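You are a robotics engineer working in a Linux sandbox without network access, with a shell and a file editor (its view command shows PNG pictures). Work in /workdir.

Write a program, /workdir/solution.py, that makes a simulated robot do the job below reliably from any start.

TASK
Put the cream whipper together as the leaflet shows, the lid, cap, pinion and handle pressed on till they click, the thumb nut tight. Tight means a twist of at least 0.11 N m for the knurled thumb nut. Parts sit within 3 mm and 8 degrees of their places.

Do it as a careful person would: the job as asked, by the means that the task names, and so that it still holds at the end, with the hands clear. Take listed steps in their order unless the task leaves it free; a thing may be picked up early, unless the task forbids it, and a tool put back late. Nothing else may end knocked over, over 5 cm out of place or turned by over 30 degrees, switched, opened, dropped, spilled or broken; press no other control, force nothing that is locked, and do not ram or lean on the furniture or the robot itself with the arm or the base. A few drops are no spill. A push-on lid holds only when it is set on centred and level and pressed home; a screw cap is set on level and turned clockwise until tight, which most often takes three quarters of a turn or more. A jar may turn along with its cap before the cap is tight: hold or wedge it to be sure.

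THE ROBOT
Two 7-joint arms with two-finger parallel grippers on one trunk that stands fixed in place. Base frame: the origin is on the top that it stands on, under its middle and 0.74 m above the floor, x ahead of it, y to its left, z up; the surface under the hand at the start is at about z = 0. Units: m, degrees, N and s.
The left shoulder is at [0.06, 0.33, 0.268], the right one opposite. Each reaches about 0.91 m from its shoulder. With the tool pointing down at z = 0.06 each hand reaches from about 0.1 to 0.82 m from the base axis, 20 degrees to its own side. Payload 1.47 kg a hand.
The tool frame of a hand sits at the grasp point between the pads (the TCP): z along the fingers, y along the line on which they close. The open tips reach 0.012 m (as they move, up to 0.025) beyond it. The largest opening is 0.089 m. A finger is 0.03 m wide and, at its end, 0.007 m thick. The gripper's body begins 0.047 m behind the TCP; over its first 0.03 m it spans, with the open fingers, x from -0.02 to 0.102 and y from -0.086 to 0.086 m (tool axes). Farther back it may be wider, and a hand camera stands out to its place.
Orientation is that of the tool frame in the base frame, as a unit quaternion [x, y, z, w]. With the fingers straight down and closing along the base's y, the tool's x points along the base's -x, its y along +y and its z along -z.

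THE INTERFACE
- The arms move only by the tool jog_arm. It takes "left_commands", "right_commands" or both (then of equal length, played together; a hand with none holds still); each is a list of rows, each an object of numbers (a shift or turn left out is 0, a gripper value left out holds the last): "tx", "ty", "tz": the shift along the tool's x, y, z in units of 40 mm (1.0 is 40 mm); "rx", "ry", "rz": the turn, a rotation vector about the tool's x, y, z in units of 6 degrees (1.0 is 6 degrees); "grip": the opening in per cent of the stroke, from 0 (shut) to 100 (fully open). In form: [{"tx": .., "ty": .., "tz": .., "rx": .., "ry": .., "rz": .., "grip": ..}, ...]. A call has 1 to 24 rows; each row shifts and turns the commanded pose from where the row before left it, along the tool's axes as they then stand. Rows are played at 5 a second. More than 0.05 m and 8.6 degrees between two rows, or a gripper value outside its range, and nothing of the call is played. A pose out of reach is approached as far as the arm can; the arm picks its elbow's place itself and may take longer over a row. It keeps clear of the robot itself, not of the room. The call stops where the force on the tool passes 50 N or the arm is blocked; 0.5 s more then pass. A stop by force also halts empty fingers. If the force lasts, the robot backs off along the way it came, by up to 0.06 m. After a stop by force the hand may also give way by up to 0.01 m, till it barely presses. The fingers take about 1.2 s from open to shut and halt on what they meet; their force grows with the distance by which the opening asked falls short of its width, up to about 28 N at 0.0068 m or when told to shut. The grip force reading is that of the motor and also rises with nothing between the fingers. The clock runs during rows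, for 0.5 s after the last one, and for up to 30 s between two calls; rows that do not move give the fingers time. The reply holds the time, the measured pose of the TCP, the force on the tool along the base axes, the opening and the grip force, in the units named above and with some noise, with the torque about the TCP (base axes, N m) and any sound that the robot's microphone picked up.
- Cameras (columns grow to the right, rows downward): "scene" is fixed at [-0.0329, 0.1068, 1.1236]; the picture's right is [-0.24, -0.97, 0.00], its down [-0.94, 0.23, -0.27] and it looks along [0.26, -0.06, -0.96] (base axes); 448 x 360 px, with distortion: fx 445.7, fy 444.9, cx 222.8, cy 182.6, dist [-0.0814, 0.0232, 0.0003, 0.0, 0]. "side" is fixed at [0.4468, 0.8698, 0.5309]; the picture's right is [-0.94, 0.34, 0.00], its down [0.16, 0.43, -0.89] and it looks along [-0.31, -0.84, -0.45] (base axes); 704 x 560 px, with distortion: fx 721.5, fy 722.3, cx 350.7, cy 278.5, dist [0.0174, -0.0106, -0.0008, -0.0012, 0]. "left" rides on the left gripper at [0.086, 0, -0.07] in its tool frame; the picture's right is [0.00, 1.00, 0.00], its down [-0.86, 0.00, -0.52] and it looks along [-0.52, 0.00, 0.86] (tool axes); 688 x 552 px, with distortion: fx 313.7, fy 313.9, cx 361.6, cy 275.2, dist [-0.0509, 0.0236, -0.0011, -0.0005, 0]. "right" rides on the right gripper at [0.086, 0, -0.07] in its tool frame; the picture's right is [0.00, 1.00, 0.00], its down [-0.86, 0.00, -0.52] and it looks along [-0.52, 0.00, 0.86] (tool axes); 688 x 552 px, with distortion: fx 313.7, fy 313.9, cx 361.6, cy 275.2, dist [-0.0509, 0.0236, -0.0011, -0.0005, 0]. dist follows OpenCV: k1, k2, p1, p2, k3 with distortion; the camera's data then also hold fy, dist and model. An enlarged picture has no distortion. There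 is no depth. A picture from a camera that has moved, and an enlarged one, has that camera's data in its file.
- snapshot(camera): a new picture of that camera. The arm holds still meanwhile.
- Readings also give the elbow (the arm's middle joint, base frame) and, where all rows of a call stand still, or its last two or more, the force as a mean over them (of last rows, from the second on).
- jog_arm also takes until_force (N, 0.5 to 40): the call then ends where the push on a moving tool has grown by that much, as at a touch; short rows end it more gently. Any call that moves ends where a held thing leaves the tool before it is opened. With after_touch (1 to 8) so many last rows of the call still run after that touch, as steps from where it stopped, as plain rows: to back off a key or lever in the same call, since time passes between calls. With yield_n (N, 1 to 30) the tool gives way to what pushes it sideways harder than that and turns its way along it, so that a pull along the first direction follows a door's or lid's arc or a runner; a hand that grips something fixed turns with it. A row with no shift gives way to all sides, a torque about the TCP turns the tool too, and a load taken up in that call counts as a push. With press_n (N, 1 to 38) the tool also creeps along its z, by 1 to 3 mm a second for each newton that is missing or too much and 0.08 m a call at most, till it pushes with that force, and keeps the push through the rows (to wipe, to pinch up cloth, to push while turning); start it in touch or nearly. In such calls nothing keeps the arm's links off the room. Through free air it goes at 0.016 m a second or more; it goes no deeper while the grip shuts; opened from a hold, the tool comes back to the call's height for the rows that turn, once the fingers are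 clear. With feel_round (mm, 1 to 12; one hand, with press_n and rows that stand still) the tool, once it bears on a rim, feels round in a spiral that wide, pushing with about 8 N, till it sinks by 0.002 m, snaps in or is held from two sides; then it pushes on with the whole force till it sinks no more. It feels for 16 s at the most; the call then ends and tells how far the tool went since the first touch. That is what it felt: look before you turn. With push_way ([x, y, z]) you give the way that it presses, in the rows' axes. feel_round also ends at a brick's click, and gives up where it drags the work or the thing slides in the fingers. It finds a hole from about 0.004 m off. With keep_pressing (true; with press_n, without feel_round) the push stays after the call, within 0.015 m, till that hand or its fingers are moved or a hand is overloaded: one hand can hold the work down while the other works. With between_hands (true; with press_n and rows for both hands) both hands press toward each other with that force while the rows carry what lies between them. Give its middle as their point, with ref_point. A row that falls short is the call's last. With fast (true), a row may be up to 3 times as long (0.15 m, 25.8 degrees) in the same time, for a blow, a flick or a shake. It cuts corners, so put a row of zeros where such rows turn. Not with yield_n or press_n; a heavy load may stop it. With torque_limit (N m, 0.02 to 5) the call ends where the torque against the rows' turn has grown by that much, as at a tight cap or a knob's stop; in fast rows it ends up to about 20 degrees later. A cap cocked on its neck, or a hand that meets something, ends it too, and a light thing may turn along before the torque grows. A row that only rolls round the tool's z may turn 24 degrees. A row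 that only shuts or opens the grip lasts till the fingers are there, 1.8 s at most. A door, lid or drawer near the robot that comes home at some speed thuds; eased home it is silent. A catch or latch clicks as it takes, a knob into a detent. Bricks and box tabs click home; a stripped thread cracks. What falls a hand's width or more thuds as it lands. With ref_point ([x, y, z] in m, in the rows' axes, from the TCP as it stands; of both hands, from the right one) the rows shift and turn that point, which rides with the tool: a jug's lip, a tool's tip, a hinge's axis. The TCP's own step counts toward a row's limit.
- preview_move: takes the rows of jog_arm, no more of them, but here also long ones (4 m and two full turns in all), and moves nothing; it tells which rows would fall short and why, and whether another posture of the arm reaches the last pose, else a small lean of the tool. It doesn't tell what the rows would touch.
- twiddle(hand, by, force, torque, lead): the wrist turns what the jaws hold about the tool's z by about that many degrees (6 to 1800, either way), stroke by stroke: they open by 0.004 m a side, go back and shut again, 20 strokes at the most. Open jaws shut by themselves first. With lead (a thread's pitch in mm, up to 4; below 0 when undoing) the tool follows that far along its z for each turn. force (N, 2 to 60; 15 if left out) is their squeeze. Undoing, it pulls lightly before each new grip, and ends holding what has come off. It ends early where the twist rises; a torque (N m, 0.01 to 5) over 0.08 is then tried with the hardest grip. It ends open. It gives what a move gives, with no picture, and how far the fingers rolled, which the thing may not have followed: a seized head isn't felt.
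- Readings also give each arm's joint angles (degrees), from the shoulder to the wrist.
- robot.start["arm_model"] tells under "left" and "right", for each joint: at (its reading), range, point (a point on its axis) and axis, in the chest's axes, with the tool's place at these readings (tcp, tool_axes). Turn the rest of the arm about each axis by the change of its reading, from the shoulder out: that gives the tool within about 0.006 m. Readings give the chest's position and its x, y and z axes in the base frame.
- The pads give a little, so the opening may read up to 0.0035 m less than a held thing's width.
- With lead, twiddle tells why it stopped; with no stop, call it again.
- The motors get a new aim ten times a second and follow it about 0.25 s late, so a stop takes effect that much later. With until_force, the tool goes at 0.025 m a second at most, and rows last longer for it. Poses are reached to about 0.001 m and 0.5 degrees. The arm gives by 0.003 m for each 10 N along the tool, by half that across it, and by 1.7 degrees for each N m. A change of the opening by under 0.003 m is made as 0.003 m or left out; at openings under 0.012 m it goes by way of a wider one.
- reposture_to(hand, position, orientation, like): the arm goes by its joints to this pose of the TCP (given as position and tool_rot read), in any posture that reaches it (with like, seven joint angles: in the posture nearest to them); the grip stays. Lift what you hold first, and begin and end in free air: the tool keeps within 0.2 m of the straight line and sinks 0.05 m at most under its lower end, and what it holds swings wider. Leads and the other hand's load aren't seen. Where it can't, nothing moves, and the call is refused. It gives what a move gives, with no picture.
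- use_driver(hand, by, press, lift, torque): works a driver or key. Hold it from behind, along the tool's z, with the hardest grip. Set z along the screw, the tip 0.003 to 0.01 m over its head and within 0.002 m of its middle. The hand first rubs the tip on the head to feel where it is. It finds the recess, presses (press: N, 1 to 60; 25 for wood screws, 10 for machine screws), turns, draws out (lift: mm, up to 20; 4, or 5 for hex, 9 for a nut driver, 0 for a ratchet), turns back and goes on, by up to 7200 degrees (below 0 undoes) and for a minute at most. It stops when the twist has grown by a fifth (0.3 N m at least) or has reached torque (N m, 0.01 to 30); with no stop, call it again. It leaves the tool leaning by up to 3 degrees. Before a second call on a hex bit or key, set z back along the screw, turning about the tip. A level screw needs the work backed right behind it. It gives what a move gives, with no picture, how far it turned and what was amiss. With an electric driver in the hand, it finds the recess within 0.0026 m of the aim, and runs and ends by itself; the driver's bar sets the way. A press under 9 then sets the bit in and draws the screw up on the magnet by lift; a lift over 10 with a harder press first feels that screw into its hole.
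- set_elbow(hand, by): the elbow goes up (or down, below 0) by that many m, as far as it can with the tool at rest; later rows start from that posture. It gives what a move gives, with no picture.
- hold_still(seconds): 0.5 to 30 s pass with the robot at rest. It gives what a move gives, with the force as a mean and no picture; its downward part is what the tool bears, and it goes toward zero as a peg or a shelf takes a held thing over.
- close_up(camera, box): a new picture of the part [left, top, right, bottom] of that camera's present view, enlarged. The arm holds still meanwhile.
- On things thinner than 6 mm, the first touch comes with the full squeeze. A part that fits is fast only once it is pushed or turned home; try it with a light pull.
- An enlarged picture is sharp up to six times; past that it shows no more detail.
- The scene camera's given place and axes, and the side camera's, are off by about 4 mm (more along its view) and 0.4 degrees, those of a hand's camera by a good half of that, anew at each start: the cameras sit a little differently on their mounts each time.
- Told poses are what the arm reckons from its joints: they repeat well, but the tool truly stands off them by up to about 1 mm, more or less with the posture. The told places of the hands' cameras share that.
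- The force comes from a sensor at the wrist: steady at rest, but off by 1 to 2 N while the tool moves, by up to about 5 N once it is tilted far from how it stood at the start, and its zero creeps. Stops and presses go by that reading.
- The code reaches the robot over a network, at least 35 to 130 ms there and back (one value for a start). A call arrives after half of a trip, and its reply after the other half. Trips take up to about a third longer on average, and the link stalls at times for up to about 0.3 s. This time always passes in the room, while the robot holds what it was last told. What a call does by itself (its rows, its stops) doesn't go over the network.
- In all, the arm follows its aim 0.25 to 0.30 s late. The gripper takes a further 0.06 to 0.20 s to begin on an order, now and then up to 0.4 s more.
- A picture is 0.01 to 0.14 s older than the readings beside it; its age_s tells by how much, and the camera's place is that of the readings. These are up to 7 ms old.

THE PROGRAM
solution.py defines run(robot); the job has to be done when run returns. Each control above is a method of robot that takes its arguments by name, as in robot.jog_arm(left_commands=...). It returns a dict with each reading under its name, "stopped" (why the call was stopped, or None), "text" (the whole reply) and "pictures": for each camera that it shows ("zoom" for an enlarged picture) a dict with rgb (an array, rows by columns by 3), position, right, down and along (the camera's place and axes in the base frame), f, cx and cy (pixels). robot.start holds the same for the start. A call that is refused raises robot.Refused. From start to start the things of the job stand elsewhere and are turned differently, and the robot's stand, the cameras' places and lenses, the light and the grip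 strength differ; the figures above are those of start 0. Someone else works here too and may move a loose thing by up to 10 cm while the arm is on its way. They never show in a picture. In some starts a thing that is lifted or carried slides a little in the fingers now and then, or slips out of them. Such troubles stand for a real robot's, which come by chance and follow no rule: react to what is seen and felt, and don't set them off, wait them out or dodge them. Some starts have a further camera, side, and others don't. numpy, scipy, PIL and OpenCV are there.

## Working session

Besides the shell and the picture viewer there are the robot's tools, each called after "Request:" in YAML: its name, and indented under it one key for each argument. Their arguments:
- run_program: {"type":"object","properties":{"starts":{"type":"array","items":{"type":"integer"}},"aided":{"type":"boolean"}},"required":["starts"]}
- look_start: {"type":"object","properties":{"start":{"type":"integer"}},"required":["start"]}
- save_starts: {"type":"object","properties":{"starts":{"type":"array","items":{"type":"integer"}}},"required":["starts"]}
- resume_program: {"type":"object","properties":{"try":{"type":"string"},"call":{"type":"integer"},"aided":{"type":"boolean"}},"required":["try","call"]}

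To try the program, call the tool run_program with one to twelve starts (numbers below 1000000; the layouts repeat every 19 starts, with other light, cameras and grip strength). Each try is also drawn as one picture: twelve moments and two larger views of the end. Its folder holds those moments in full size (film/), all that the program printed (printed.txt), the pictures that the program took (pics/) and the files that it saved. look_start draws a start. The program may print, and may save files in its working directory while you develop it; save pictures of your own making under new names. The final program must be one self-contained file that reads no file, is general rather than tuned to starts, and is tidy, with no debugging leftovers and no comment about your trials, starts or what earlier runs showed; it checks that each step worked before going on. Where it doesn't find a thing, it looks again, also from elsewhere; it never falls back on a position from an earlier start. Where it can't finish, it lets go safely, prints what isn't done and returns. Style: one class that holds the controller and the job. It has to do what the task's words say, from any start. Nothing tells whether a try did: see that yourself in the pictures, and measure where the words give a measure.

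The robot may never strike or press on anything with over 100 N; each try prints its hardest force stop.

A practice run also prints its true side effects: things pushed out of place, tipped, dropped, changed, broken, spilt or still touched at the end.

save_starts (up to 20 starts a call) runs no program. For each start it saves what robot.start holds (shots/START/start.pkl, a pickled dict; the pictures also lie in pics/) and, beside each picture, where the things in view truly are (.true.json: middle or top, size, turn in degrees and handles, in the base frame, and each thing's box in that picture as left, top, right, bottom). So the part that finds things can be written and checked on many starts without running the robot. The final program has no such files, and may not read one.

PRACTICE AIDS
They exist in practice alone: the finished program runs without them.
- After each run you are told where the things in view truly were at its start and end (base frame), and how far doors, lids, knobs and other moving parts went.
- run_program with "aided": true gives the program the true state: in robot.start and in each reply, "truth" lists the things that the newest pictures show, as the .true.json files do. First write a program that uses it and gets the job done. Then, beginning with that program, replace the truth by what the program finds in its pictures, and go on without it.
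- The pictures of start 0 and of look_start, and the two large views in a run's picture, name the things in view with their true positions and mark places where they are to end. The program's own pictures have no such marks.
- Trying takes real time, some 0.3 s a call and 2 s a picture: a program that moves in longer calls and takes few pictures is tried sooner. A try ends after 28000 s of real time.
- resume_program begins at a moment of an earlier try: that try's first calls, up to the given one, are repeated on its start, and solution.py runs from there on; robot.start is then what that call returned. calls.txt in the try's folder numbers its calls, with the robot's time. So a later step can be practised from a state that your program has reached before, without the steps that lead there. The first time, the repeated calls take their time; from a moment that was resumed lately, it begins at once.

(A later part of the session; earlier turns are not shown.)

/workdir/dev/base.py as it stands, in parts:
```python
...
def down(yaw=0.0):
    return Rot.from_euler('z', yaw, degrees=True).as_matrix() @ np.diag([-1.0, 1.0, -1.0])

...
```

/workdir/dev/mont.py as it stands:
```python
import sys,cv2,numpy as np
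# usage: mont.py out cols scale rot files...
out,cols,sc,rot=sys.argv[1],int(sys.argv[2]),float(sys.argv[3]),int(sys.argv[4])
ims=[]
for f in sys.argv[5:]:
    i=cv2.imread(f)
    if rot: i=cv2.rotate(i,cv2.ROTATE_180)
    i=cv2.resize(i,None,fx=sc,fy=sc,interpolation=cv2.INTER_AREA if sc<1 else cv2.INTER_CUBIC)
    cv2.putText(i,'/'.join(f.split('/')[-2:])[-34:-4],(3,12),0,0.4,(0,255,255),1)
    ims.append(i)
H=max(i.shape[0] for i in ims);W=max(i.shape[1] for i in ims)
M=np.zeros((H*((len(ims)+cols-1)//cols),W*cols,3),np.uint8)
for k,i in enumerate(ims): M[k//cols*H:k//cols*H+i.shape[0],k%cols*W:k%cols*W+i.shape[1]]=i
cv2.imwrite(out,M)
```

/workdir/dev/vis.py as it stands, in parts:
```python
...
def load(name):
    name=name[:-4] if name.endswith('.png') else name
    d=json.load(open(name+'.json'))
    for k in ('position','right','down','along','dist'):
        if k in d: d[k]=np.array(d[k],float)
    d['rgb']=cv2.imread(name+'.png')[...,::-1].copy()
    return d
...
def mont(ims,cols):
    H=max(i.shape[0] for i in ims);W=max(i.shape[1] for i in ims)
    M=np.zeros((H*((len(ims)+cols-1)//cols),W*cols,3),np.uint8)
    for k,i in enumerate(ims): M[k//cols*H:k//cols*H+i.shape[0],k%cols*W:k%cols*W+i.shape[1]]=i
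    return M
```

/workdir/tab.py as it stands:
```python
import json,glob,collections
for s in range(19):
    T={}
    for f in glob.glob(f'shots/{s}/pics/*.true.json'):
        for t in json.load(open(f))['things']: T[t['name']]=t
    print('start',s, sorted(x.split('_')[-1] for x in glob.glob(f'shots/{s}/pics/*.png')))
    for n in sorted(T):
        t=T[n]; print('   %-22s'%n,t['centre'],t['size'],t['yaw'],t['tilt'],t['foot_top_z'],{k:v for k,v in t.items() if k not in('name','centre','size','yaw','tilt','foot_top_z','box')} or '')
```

View /workdir/v/a.png

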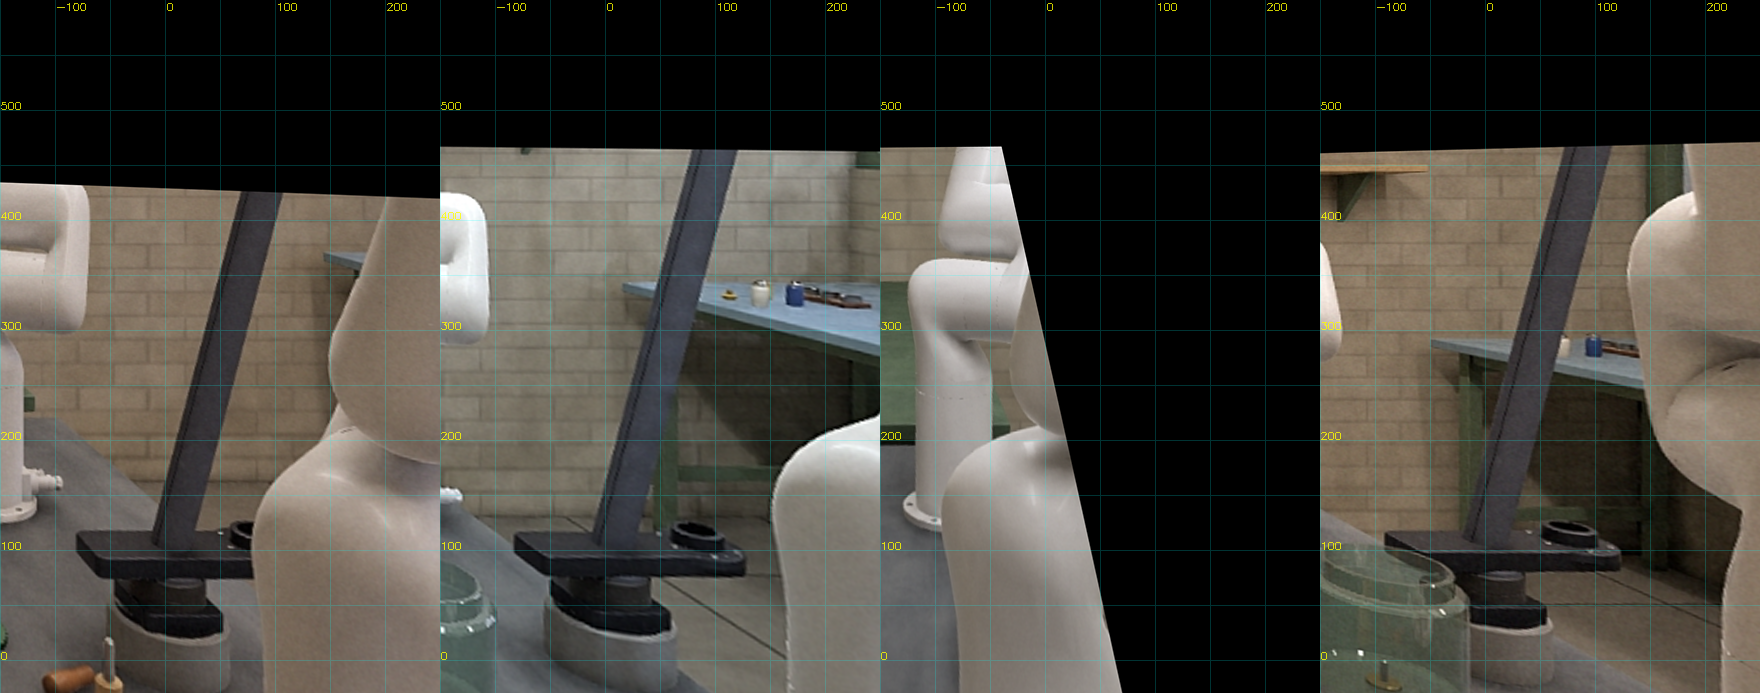

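```bash
cd /workdir
mkdir -p src; cat > src/a_head.py <<'E'
"""Assembles the cream whipper with two arms, guided by the hand cameras and the wrist force."""
import cv2
import numpy as np
from scipy.spatial.transform import Rotation


class Whipper:
    """Controller and job. Poses are 4 x 4 matrices; lengths are in m unless a table says mm."""

    # Shapes in mm, each in its own frame with z up from its foot.
    # Turned pieces are (x, y, bore radius, outline of (radius, z)).
    TURNED = {
        'jar': [(0, 0, 44.5, [(55, 0), (58, 3), (58, 89), (54.5, 92.5), (48, 92.5), (48, 109)]),
                (0, 0, 0, [(13, 5.5), (13, 8), (3, 8), (3, 25.3), (1.8, 26.5)])],
        'dasher': [(0, 0, 0, [(9, 0), (9, 93), (6.5, 95), (4, 95), (4, 121.8), (2.8, 123)])],
        'ring': [(0, 0, 49.5, [(57, 0), (57, 8)])],
        'lid': [(0, 0, 4.5, [(56, 0), (56, 14)]),
                (-8, -36, 0, [(10, 14), (10, 22.5), (8.5, 24)]),
                (43, 0, 0, [(4, 14), (4, 41), (3, 42), (3, 54.5), (2, 55.5)])],
        'cap': [(0, 0, 0, [(13.2, 0), (13.2, 15), (11.2, 17)])],
        'pinion': [(0, 0, 0, [(10, 0), (10, 16), (7, 16), (7, 27), (6, 28)])],
        'spacer': [(0, 0, 4.4, [(9.5, 0), (9.5, 9.3)])],
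        'wheel': [(0, 0, 4.3, [(33.5, 0), (33.5, 7), (9.5, 7), (9.5, 17)]),
                  (26, 0, 0, [(3, 7), (3, 23), (2, 24)])],
        'nut': [(0, 0, 3.3, [(7, 0), (7, 4), (12.4, 4), (12.4, 16)])],
        'handle': [(0, 0, 0, [(7.5, 0), (7, 17), (10, 37), (10, 44), (7.5, 49), (4, 51)])],
    }
    # Blocks are (middle, half sizes, radius of their edges).
    BLOCKS = {
        'dasher': [((0, 0, 27.5), (38, 2.5, 27.5), 2), ((0, 0, 27.5), (2.5, 38, 27.5), 2)],
        'lid': [((-38, 0, 35), (7, 20, 21), 4)],
    }
    CLEAR = ('jar',)
E
cat > src/b_geom.py <<'E'

    # ------------------------------------------------------------------ geometry

    @staticmethod
    def pose(place=(0, 0, 0), yaw=0.0, pitch=0.0):
        """The pose at a place, pitched about its y and then turned about the vertical (degrees)."""
        T = np.eye(4)
        T[:3, :3] = Rotation.from_euler('ZY', [yaw, pitch], degrees=True).as_matrix()
        T[:3, 3] = place
        return T

    @staticmethod
    def put(T, points):
        return np.asarray(points) @ T[:3, :3].T + T[:3, 3]

    @staticmethod
    def shifted(T, by):
        T = T.copy()
        T[:3, 3] += by
        return T

    @staticmethod
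    def yaw(T):
        return np.degrees(np.arctan2(-T[0, 1], T[1, 1]))

    @staticmethod
    def lean(T):
        return np.degrees(np.arccos(np.clip(T[2, 2], -1, 1)))

    @staticmethod
    def unit(v):
        return v / np.maximum(np.linalg.norm(v, axis=-1, keepdims=True), 1e-12)

    @staticmethod
    def box_gap(points, middle, half):
        d = np.abs(points - middle) - half
        return np.linalg.norm(np.maximum(d, 0), axis=-1) + np.minimum(d.max(axis=-1), 0)

    @staticmethod
    def tip(opening):
        """How far the fingertips reach beyond the TCP."""
        return np.interp(opening, [0, .01, .02, .03, .05, .07, .089],
                         [.0245, .0252, .0254, .025, .0232, .019, .0125])

    def hand_boxes(self, opening):
        """The gripper as boxes (middles, half sizes) in the tool frame."""
        w, t = opening * 500, self.tip(opening) * 1000
        spans = [(-30, 34, -53, 53, -147, -42), (-58, -30, -18, 18, -116, -70),
                 (68, 112, -16, 16, -98, -56), (34, 75, -6, 6, -126, -80),
                 (-40, 40, -42, 42, -270, -147)]
        for x, y0, y1, z0, z1 in [(15.5, w, w + 7, t - 12, t), (15.5, w, w + 15, t - 48, t - 12),
                                  (13, w + 3, w + 28, t - 62, t - 40),
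                                  (8, w + 10, 55 + .75 * w, -85, t - 56)]:
            spans += [(-x, x, y0, y1, z0, z1), (-x, x, -y1, -y0, z0, z1)]
        spans = np.array(spans).reshape(-1, 3, 2) / 1000
        return spans.mean(2), np.diff(spans, axis=2)[..., 0] / 2

    def inside(self, name, points):
        """Which points (mm, in the part's frame) lie within the opaque body of a part."""
        hit = np.zeros(points.shape[:-1], bool)
        z = points[..., 2]
        for x, y, bore, outline in self.TURNED[name][name in self.CLEAR:]:
            radii, levels = np.array(outline, float).T
            r = np.hypot(points[..., 0] - x, points[..., 1] - y)
            hit |= ((z > levels[0] + .1) & (z < levels[-1] - .1) & (r > bore + .1 if bore else True)
                    & (r < np.interp(z + .1, levels, radii) - .15)
                    & (r < np.interp(z - .1, levels, radii) - .15))
        for middle, half, edge in self.BLOCKS.get(name, ()):
            hit |= self.box_gap(points, middle, np.subtract(half, edge)) < edge - .15
        return hit

    def contours(self, name, eye, step):
        """Points and tangents (mm, part's frame) of the creases and silhouettes seen from eye."""
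        points, tangents = [], []

        def line(a, b):
            n = int(np.linalg.norm(b - a) / step)
            if n > 1:
                points.append(a + np.outer((np.arange(n) + .5) / n, b - a))
                tangents.append(np.tile(self.unit(b - a), (n, 1)))

        for x, y, bore, outline in self.TURNED[name]:
            o = np.array(outline, float)
            ways = self.unit(np.diff(np.vstack([(0, o[0, 1]), o, (0, o[-1, 1])]), axis=0))
            rims = list(o[(ways[1:] * ways[:-1]).sum(1) < .85])
            if bore:
                rims += [(bore, o[-1, 1])] + [(bore, o[0, 1])] * (name not in self.CLEAR)
            for r, z in rims:
                a = np.linspace(0, 2 * np.pi, int(max(16, 6.3 * r / step)), endpoint=False)
                points.append(np.c_[x + r * np.cos(a), y + r * np.sin(a), z + 0 * a])
                tangents.append(np.c_[-np.sin(a), np.cos(a), 0 * a])
            bearing, reach = np.arctan2(eye[1] - y, eye[0] - x), np.hypot(eye[0] - x, eye[1] - y)
            for (r0, z0), (r1, z1) in zip(o, o[1:]):
                grazing = (r0 + (r1 - r0) * (eye[2] - z0) / max(z1 - z0, 1e-6)) / reach
                if z1 > z0 and abs(grazing) < 1:
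                    for a in bearing + np.arccos(grazing) * np.array([1, -1]):
                        line(*(np.array([x + r * np.cos(a), y + r * np.sin(a), z])
                               for r, z in ((r0, z0), (r1, z1))))
        for middle, half, edge in self.BLOCKS.get(name, ()):
            core = np.subtract(half, edge)
            for axis in np.eye(3):
                for signs in np.unique(np.array(list(np.ndindex(2, 2, 2))) * 2 * (1 - axis) - (1 - axis), axis=0):
                    at = middle + signs * core
                    out = self.unit(np.cross(axis, eye - at))
                    out *= np.sign(out @ signs)
                    if (out * signs >= 0).all():
                        line(at + out * edge - axis * core, at + out * edge + axis * core)
        return np.vstack(points), np.vstack(tangents)
E
cat > src/c_fit.py <<'E'

    # ------------------------------------------------------------------ measuring parts in pictures

    @staticmethod
    def project(pic, points):
        """Pixels and depths of base-frame points."""
        local = (np.asarray(points) - pic['eye'][:3, 3]) @ pic['eye'][:3, :3]
        depth = local[..., 2]
        x, y = (local[..., i] / np.maximum(depth, 1e-3) for i in (0, 1))
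        k1, k2, p1, p2 = pic.get('dist', np.zeros(4))[:4]
        rr = np.minimum(x * x + y * y, 3)
        gain = 1 + k1 * rr + k2 * rr * rr
        u = x * gain + 2 * p1 * x * y + p2 * (rr + 2 * x * x)
        v = y * gain + 2 * p2 * x * y + p1 * (rr + 2 * y * y)
        return np.stack([pic['f'] * u + pic['cx'], pic.get('fy', pic['f']) * v + pic['cy']], -1), depth

    @staticmethod
    def sample(image, pixels):
        flat = pixels.reshape(-1, 2).astype(np.float32)
        flat = np.vstack([flat, np.zeros((-len(flat) % 1000, 2), np.float32)]).reshape(-1, 1000, 2)
        values = cv2.remap(image, flat, None, cv2.INTER_LINEAR).reshape(flat.size // 2, -1)
        return values[:pixels.size // 2].reshape(pixels.shape[:-1] + (-1,))

    @staticmethod
    def gradients(pic, blur):
        """Per pixel: edge energy, and its two components by doubled edge angle."""
        if blur not in pic:
            tones = np.log(pic['rgb'].astype(np.float32) + 25)
            grey = tones.mean(2, keepdims=True)
            tones = cv2.GaussianBlur(grey + 1.5 * (tones - grey), (0, 0), blur)
            gx, gy = (cv2.Sobel(tones, cv2.CV_32F, *d) * (blur / 8) for d in ((1, 0), (0, 1)))
            xx, yy, xy = (gx * gx).mean(2), (gy * gy).mean(2), (gx * gy).mean(2)
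            pic[blur] = np.dstack([xx + yy, xx - yy, 2 * xy])
        return pic[blur]

    def hidden(self, pic, points, things):
        """Which points the picture can't show, for its border, the gripper or the given parts."""
        pixels, depth = self.project(pic, points)
        size = np.array(pic['rgb'].shape[1::-1])
        lost = (depth < .02) | (pixels < 6).any(-1) | (pixels > size - 7).any(-1)
        ways = self.unit(pic['eye'][:3, 3] - points)
        along = np.r_[.4, .8, 1.4, 2, 3, 4, 6, 8, np.arange(10, 60, 3), np.arange(60, 130, 5)] / 1000
        rays = points[:, None] + ways[:, None] * along[:, None]
        for name, T in things:
            lost |= self.inside(name, self.put(np.linalg.inv(T), rays) * 1000).any(1)
        if 'tool' in pic:
            back = np.linalg.inv(pic['tool'])
            eye = self.put(back, pic['eye'][:3, 3])
            way = self.put(back, points) - eye
            way[np.abs(way) < 1e-9] = 1e-9
            middles, halves = self.hand_boxes(pic['opening'])
            for i in [0, *range(5, len(middles))]:
                a, b = (middles[i] - halves[i] - eye) / way, (middles[i] + halves[i] - eye) / way
                lost |= np.minimum(a, b).max(1) < np.minimum(np.maximum(a, b).min(1), 1)
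        return lost

    def outline(self, pic, things, others, count=450):
        """The visible edge points and tangents of parts that belong together, in the base frame."""
        reach = max(self.radius(name) for name, _ in things)
        points, tangents = [], []
        for name, T in things:
            eye = self.put(np.linalg.inv(T), pic['eye'][:3, 3]) * 1000
            p, t = self.contours(name, eye, max(.4, reach * 18000 / count))
            points.append(self.put(T, p / 1000))
            tangents.append(t @ T[:3, :3].T)
        points, tangents = np.vstack(points), np.vstack(tangents)
        seen = ~self.hidden(pic, points, [*things, *others])
        return points[seen], tangents[seen]

    def radius(self, name):
        sizes = [r + np.hypot(x, y) for x, y, _, o in self.TURNED[name] for r, _ in o]
        return max(sizes + [max(half[:2]) for _, half, _ in self.BLOCKS.get(name, ())]) / 1000

    def height(self, name):
        tops = [o[-1][1] for *_, o in self.TURNED[name]]
        return max(tops + [m[2] + half[2] for m, half, _ in self.BLOCKS.get(name, ())]) / 1000

    def middle(self, name, T):
        return self.put(T, [0, 0, self.height(name) / 2])

    def in_picture(self, pic, points, tangents):
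        """Pixels of edge points and the edges' normals there."""
        pixels = self.project(pic, points)[0]
        way = self.unit(self.project(pic, points + tangents * 1e-4)[0] - pixels)
        return pixels, way[..., ::-1] * [1, -1]

    def agreement(self, pic, pixels, normals, blur):
        """How well the picture's edges run along the given ones: 1 at best, 0 by chance."""
        g = self.sample(self.gradients(pic, blur), pixels)
        nx, ny = normals[..., 0], normals[..., 1]
        return (g[..., 1] * (nx * nx - ny * ny) + g[..., 2] * 2 * nx * ny) / (g[..., 0] + .02 ** 2)

    def search(self, pic, things, others, span, turns=(0,), axes=None):
        """The shift (within span, along two axes) and turn about the vertical that match best."""
        axes = np.eye(3)[:2] if axes is None else axes
        centre = self.middle(*things[0])
        per_m = pic['f'] / self.project(pic, centre)[1]
        blur = float(np.clip(round(span * per_m / 14), 1.5, 5))
        steps = np.arange(-span, span + 1e-9, 1.2 * blur / per_m)
        shifts = np.stack(np.meshgrid(steps, steps), -1).reshape(-1, 2) @ axes
        best = (-1, np.eye(4))
        for turn in turns:
            move = self.pose(centre, turn) @ self.pose(-centre)
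            points, tangents = self.outline(pic, [(n, move @ T) for n, T in things], others, 200)
            if len(points) > 15:
                normals = self.in_picture(pic, points, tangents)[1]
                pixels = self.project(pic, points + shifts[:, None])[0]
                scores = self.agreement(pic, pixels, normals, blur).mean(1)
                if scores.max() > best[0]:
                    best = (scores.max(), self.shifted(move, shifts[scores.argmax()]))
        return best[1]

    def edge_offsets(self, pic, pixels, normals, reach):
        """For each edge point: how far off the picture's edge lies (px), and how clear it is."""
        steps = np.arange(-reach - 1, reach + 1.1, .5)
        g = self.sample(self.gradients(pic, 1.5 if reach > 4 else 1.0),
                        pixels[:, None] + normals[:, None] * steps[:, None])
        nx, ny = normals[:, :1], normals[:, 1:]
        across = np.sqrt(np.maximum(g[..., 1] * (nx * nx - ny * ny) + g[..., 2] * 2 * nx * ny, 0))
        left, here, right = across[:, :-2], across[:, 1:-1], across[:, 2:]
        clear = here ** 2 / (g[:, 1:-1, 0] + .015 ** 2) * (here > left) * (here >= right)
        clear *= here > .25 * across.max(1, keepdims=True)
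        i = np.arange(len(g)), (clear * here ** .3 * np.exp(-(steps[1:-1] / reach) ** 2)).argmax(1)
        bend = np.minimum(left[i] - 2 * here[i] + right[i], -1e-9)
        return steps[1:-1][i[1]] + np.clip(.25 * (left[i] - right[i]) / bend, -.5, .5), clear[i]

    def refine(self, pic, things, others, slack, prior=None, frame=None):
        """Fits the edges of parts that move as one. slack is the likely error of the prior pose of
        the first: mm along and degrees about the frame's axes. Gives that pose and the share of
        the edges that was found."""
        frame = np.eye(3) if frame is None else frame
        name, T = things[0]
        prior = T if prior is None else prior
        riders = [(n, np.linalg.inv(T) @ own) for n, own in things]
        slack = np.maximum(np.r_[np.array(slack[:3]) / 1000, np.radians(slack[3:])], 1e-7)
        for reach in (9, 7, 5, 4, 3, 3):
            points, tangents = self.outline(pic, [(n, T @ own) for n, own in riders], others)
            if len(points) < 20:
                return T, 0.0
            pixels, normals = self.in_picture(pic, points, tangents)
            offsets, clear = self.edge_offsets(pic, pixels, normals, reach)
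            centre = self.middle(name, T)
            nudges = [*frame.T, *(np.cross(axis, points - centre) for axis in frame.T)]
            slopes = np.stack([((self.project(pic, points + 1e-5 * d)[0] - pixels) * normals).sum(1)
                               for d in nudges], 1) / 1e-5 * slack
            drift = np.r_[(centre - self.middle(name, prior)) @ frame,
                          Rotation.from_matrix(T[:3, :3] @ prior[:3, :3].T).as_rotvec() @ frame] / slack
            step = np.zeros(6)
            for _ in range(4):
                miss = offsets - slopes @ step
                weights = clear / (1 + (miss / (reach / 3)) ** 2) ** 2 * 60 / len(points)
                step = np.linalg.solve(slopes.T * weights @ slopes + np.eye(6),
                                       slopes.T * weights @ offsets - drift)
            move = self.pose(centre + frame @ (step * slack)[:3])
            move[:3, :3] = Rotation.from_rotvec(frame @ (step * slack)[3:]).as_matrix()
            T = move @ self.pose(-centre) @ T
        return T, float((clear * (np.abs(miss) < 2)).mean())
E
cat > dev/off.py <<'E'
# offline access to the class
import sys,glob,json,pickle,numpy as np,cv2
sys.path.insert(0,'/workdir/dev')
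import vis
from scipy.spatial.transform import Rotation
np.set_printoptions(precision=2,suppress=True,linewidth=200)
ns={}
src=''.join(open(f).read() for f in sorted(glob.glob('/workdir/src/*.py')))
open('/tmp/whip.py','w').write(src)
exec(compile(src,'/tmp/whip.py','exec'),ns)
Whipper=ns['Whipper']
W=Whipper.__new__(Whipper)
def load(n):
    p=vis.load(n)
    for k in ('eye','tool'):
        if k in p: p[k]=np.array(p[k])
    if 'eye' not in p:
        T=np.eye(4);T[:3,:3]=Rotation.from_matrix(np.c_[p['right'],p['down'],p['along']]).as_matrix();T[:3,3]=p['position'];p['eye']=T
    return p
def overlay(pic,things,others=(),scale=1,crop=False,text=''):
    im=cv2.resize(pic['rgb'][...,::-1].copy(),None,fx=scale,fy=scale,interpolation=cv2.INTER_CUBIC)
    P,t=W.outline(pic,things,others)
    if len(P):
        q,n=W.in_picture(pic,P,t); o,c=W.edge_offsets(pic,q,n,3)
        for a,oo,cc in zip(q,o,c):
            col=(0,255,0) if cc>.5 and abs(oo)<2 else (255,0,255)
            cv2.circle(im,tuple(np.round(((a+.5)*scale-.5)*16).astype(int)),14,col,-1,cv2.LINE_AA,4)
        if crop:
            a=np.maximum((q.min(0)-20)*scale,0).astype(int);b=((q.max(0)+20)*scale).astype(int); im=im[a[1]:b[1],a[0]:b[0]].copy()
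    im=cv2.rotate(im,cv2.ROTATE_180)
    cv2.putText(im,text,(3,14),0,.45,(0,255,255),1)
    return im
def truth(s):
    T={}
    for f in glob.glob(f'/workdir/shots/{s%19}/pics/*.true.json'):
        for t in json.load(open(f))['things']: T[t['name'].split()[-1]]=t
    return T
E
cat > dev/t.py <<'E'
from off import *
import time
tr=truth(8); ims=[]
for n in ('jar','dasher','ring','lid','wheel','cap','nut','spacer','pinion','handle'):
    t=tr[n]; p=load(f'runs/004_start8/{n}1')
    T=W.pose([*t['centre'][:2],0],t['yaw'])
    t0=time.time()
    turns=(0,)
    if t['tilt']>0:
        T=W.pose(t['centre'],t['yaw'],t['tilt'])@W.pose([0,0,-W.height(n)/2]); turns=range(0,360,10)
    T0=T
    T=W.search(p,[(n,T)],[],.006,turns)@T
    T,q=W.refine(p,[(n,T)],[],[5,5,2,.1,.1,10])
    print(n,(W.middle(n,T)-t['centre'])*1e3,W.yaw(T)-t['yaw'],q,time.time()-t0)
    ims.append(overlay(p,[(n,T)],scale=.9,crop=True,text=n))
cv2.imwrite('v/a.png',vis.mont(ims,4))
E
python3 dev/t.py
```

```text
jar [-0.73 -0.11 -1.07] -0.001079223249526251 0.46056109176053295 0.153031587600708
dasher [-1.62 -0.85 -2.6 ] -0.3654857719084532 0.8655983157046988 0.11165022850036621
ring [-1.69 -0.67 -2.98] 0.0002449110157698442 0.6525025946108927 0.10222315788269043
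lid [ 0.23 -2.95  1.45] -0.1074870163865338 0.5596450638108399 0.12775683403015137
wheel [-2.3  -4.16  6.29] 0.1537334479383219 0.43360116058562986 0.1071925163269043
cap [-1.12 -4.17  4.88] -0.000885329731801221 0.6406886514412483 0.10601496696472168
nut [-0.34 -3.45  3.13] -0.0026733798315876633 0.6607605174840643 0.10416412353515625
spacer [-0.17 -0.79 -4.11] 0.0003527032884207415 0.7850423605913083 0.1055455207824707
pinion [-0.9  -0.82 -1.89] 0.8667405950085225 0.5117725427539433 0.36084938049316406
handle [-1.04 -1.77 -2.81] -111.36534387197418 0.4833375674178002 0.2849087715148926
```

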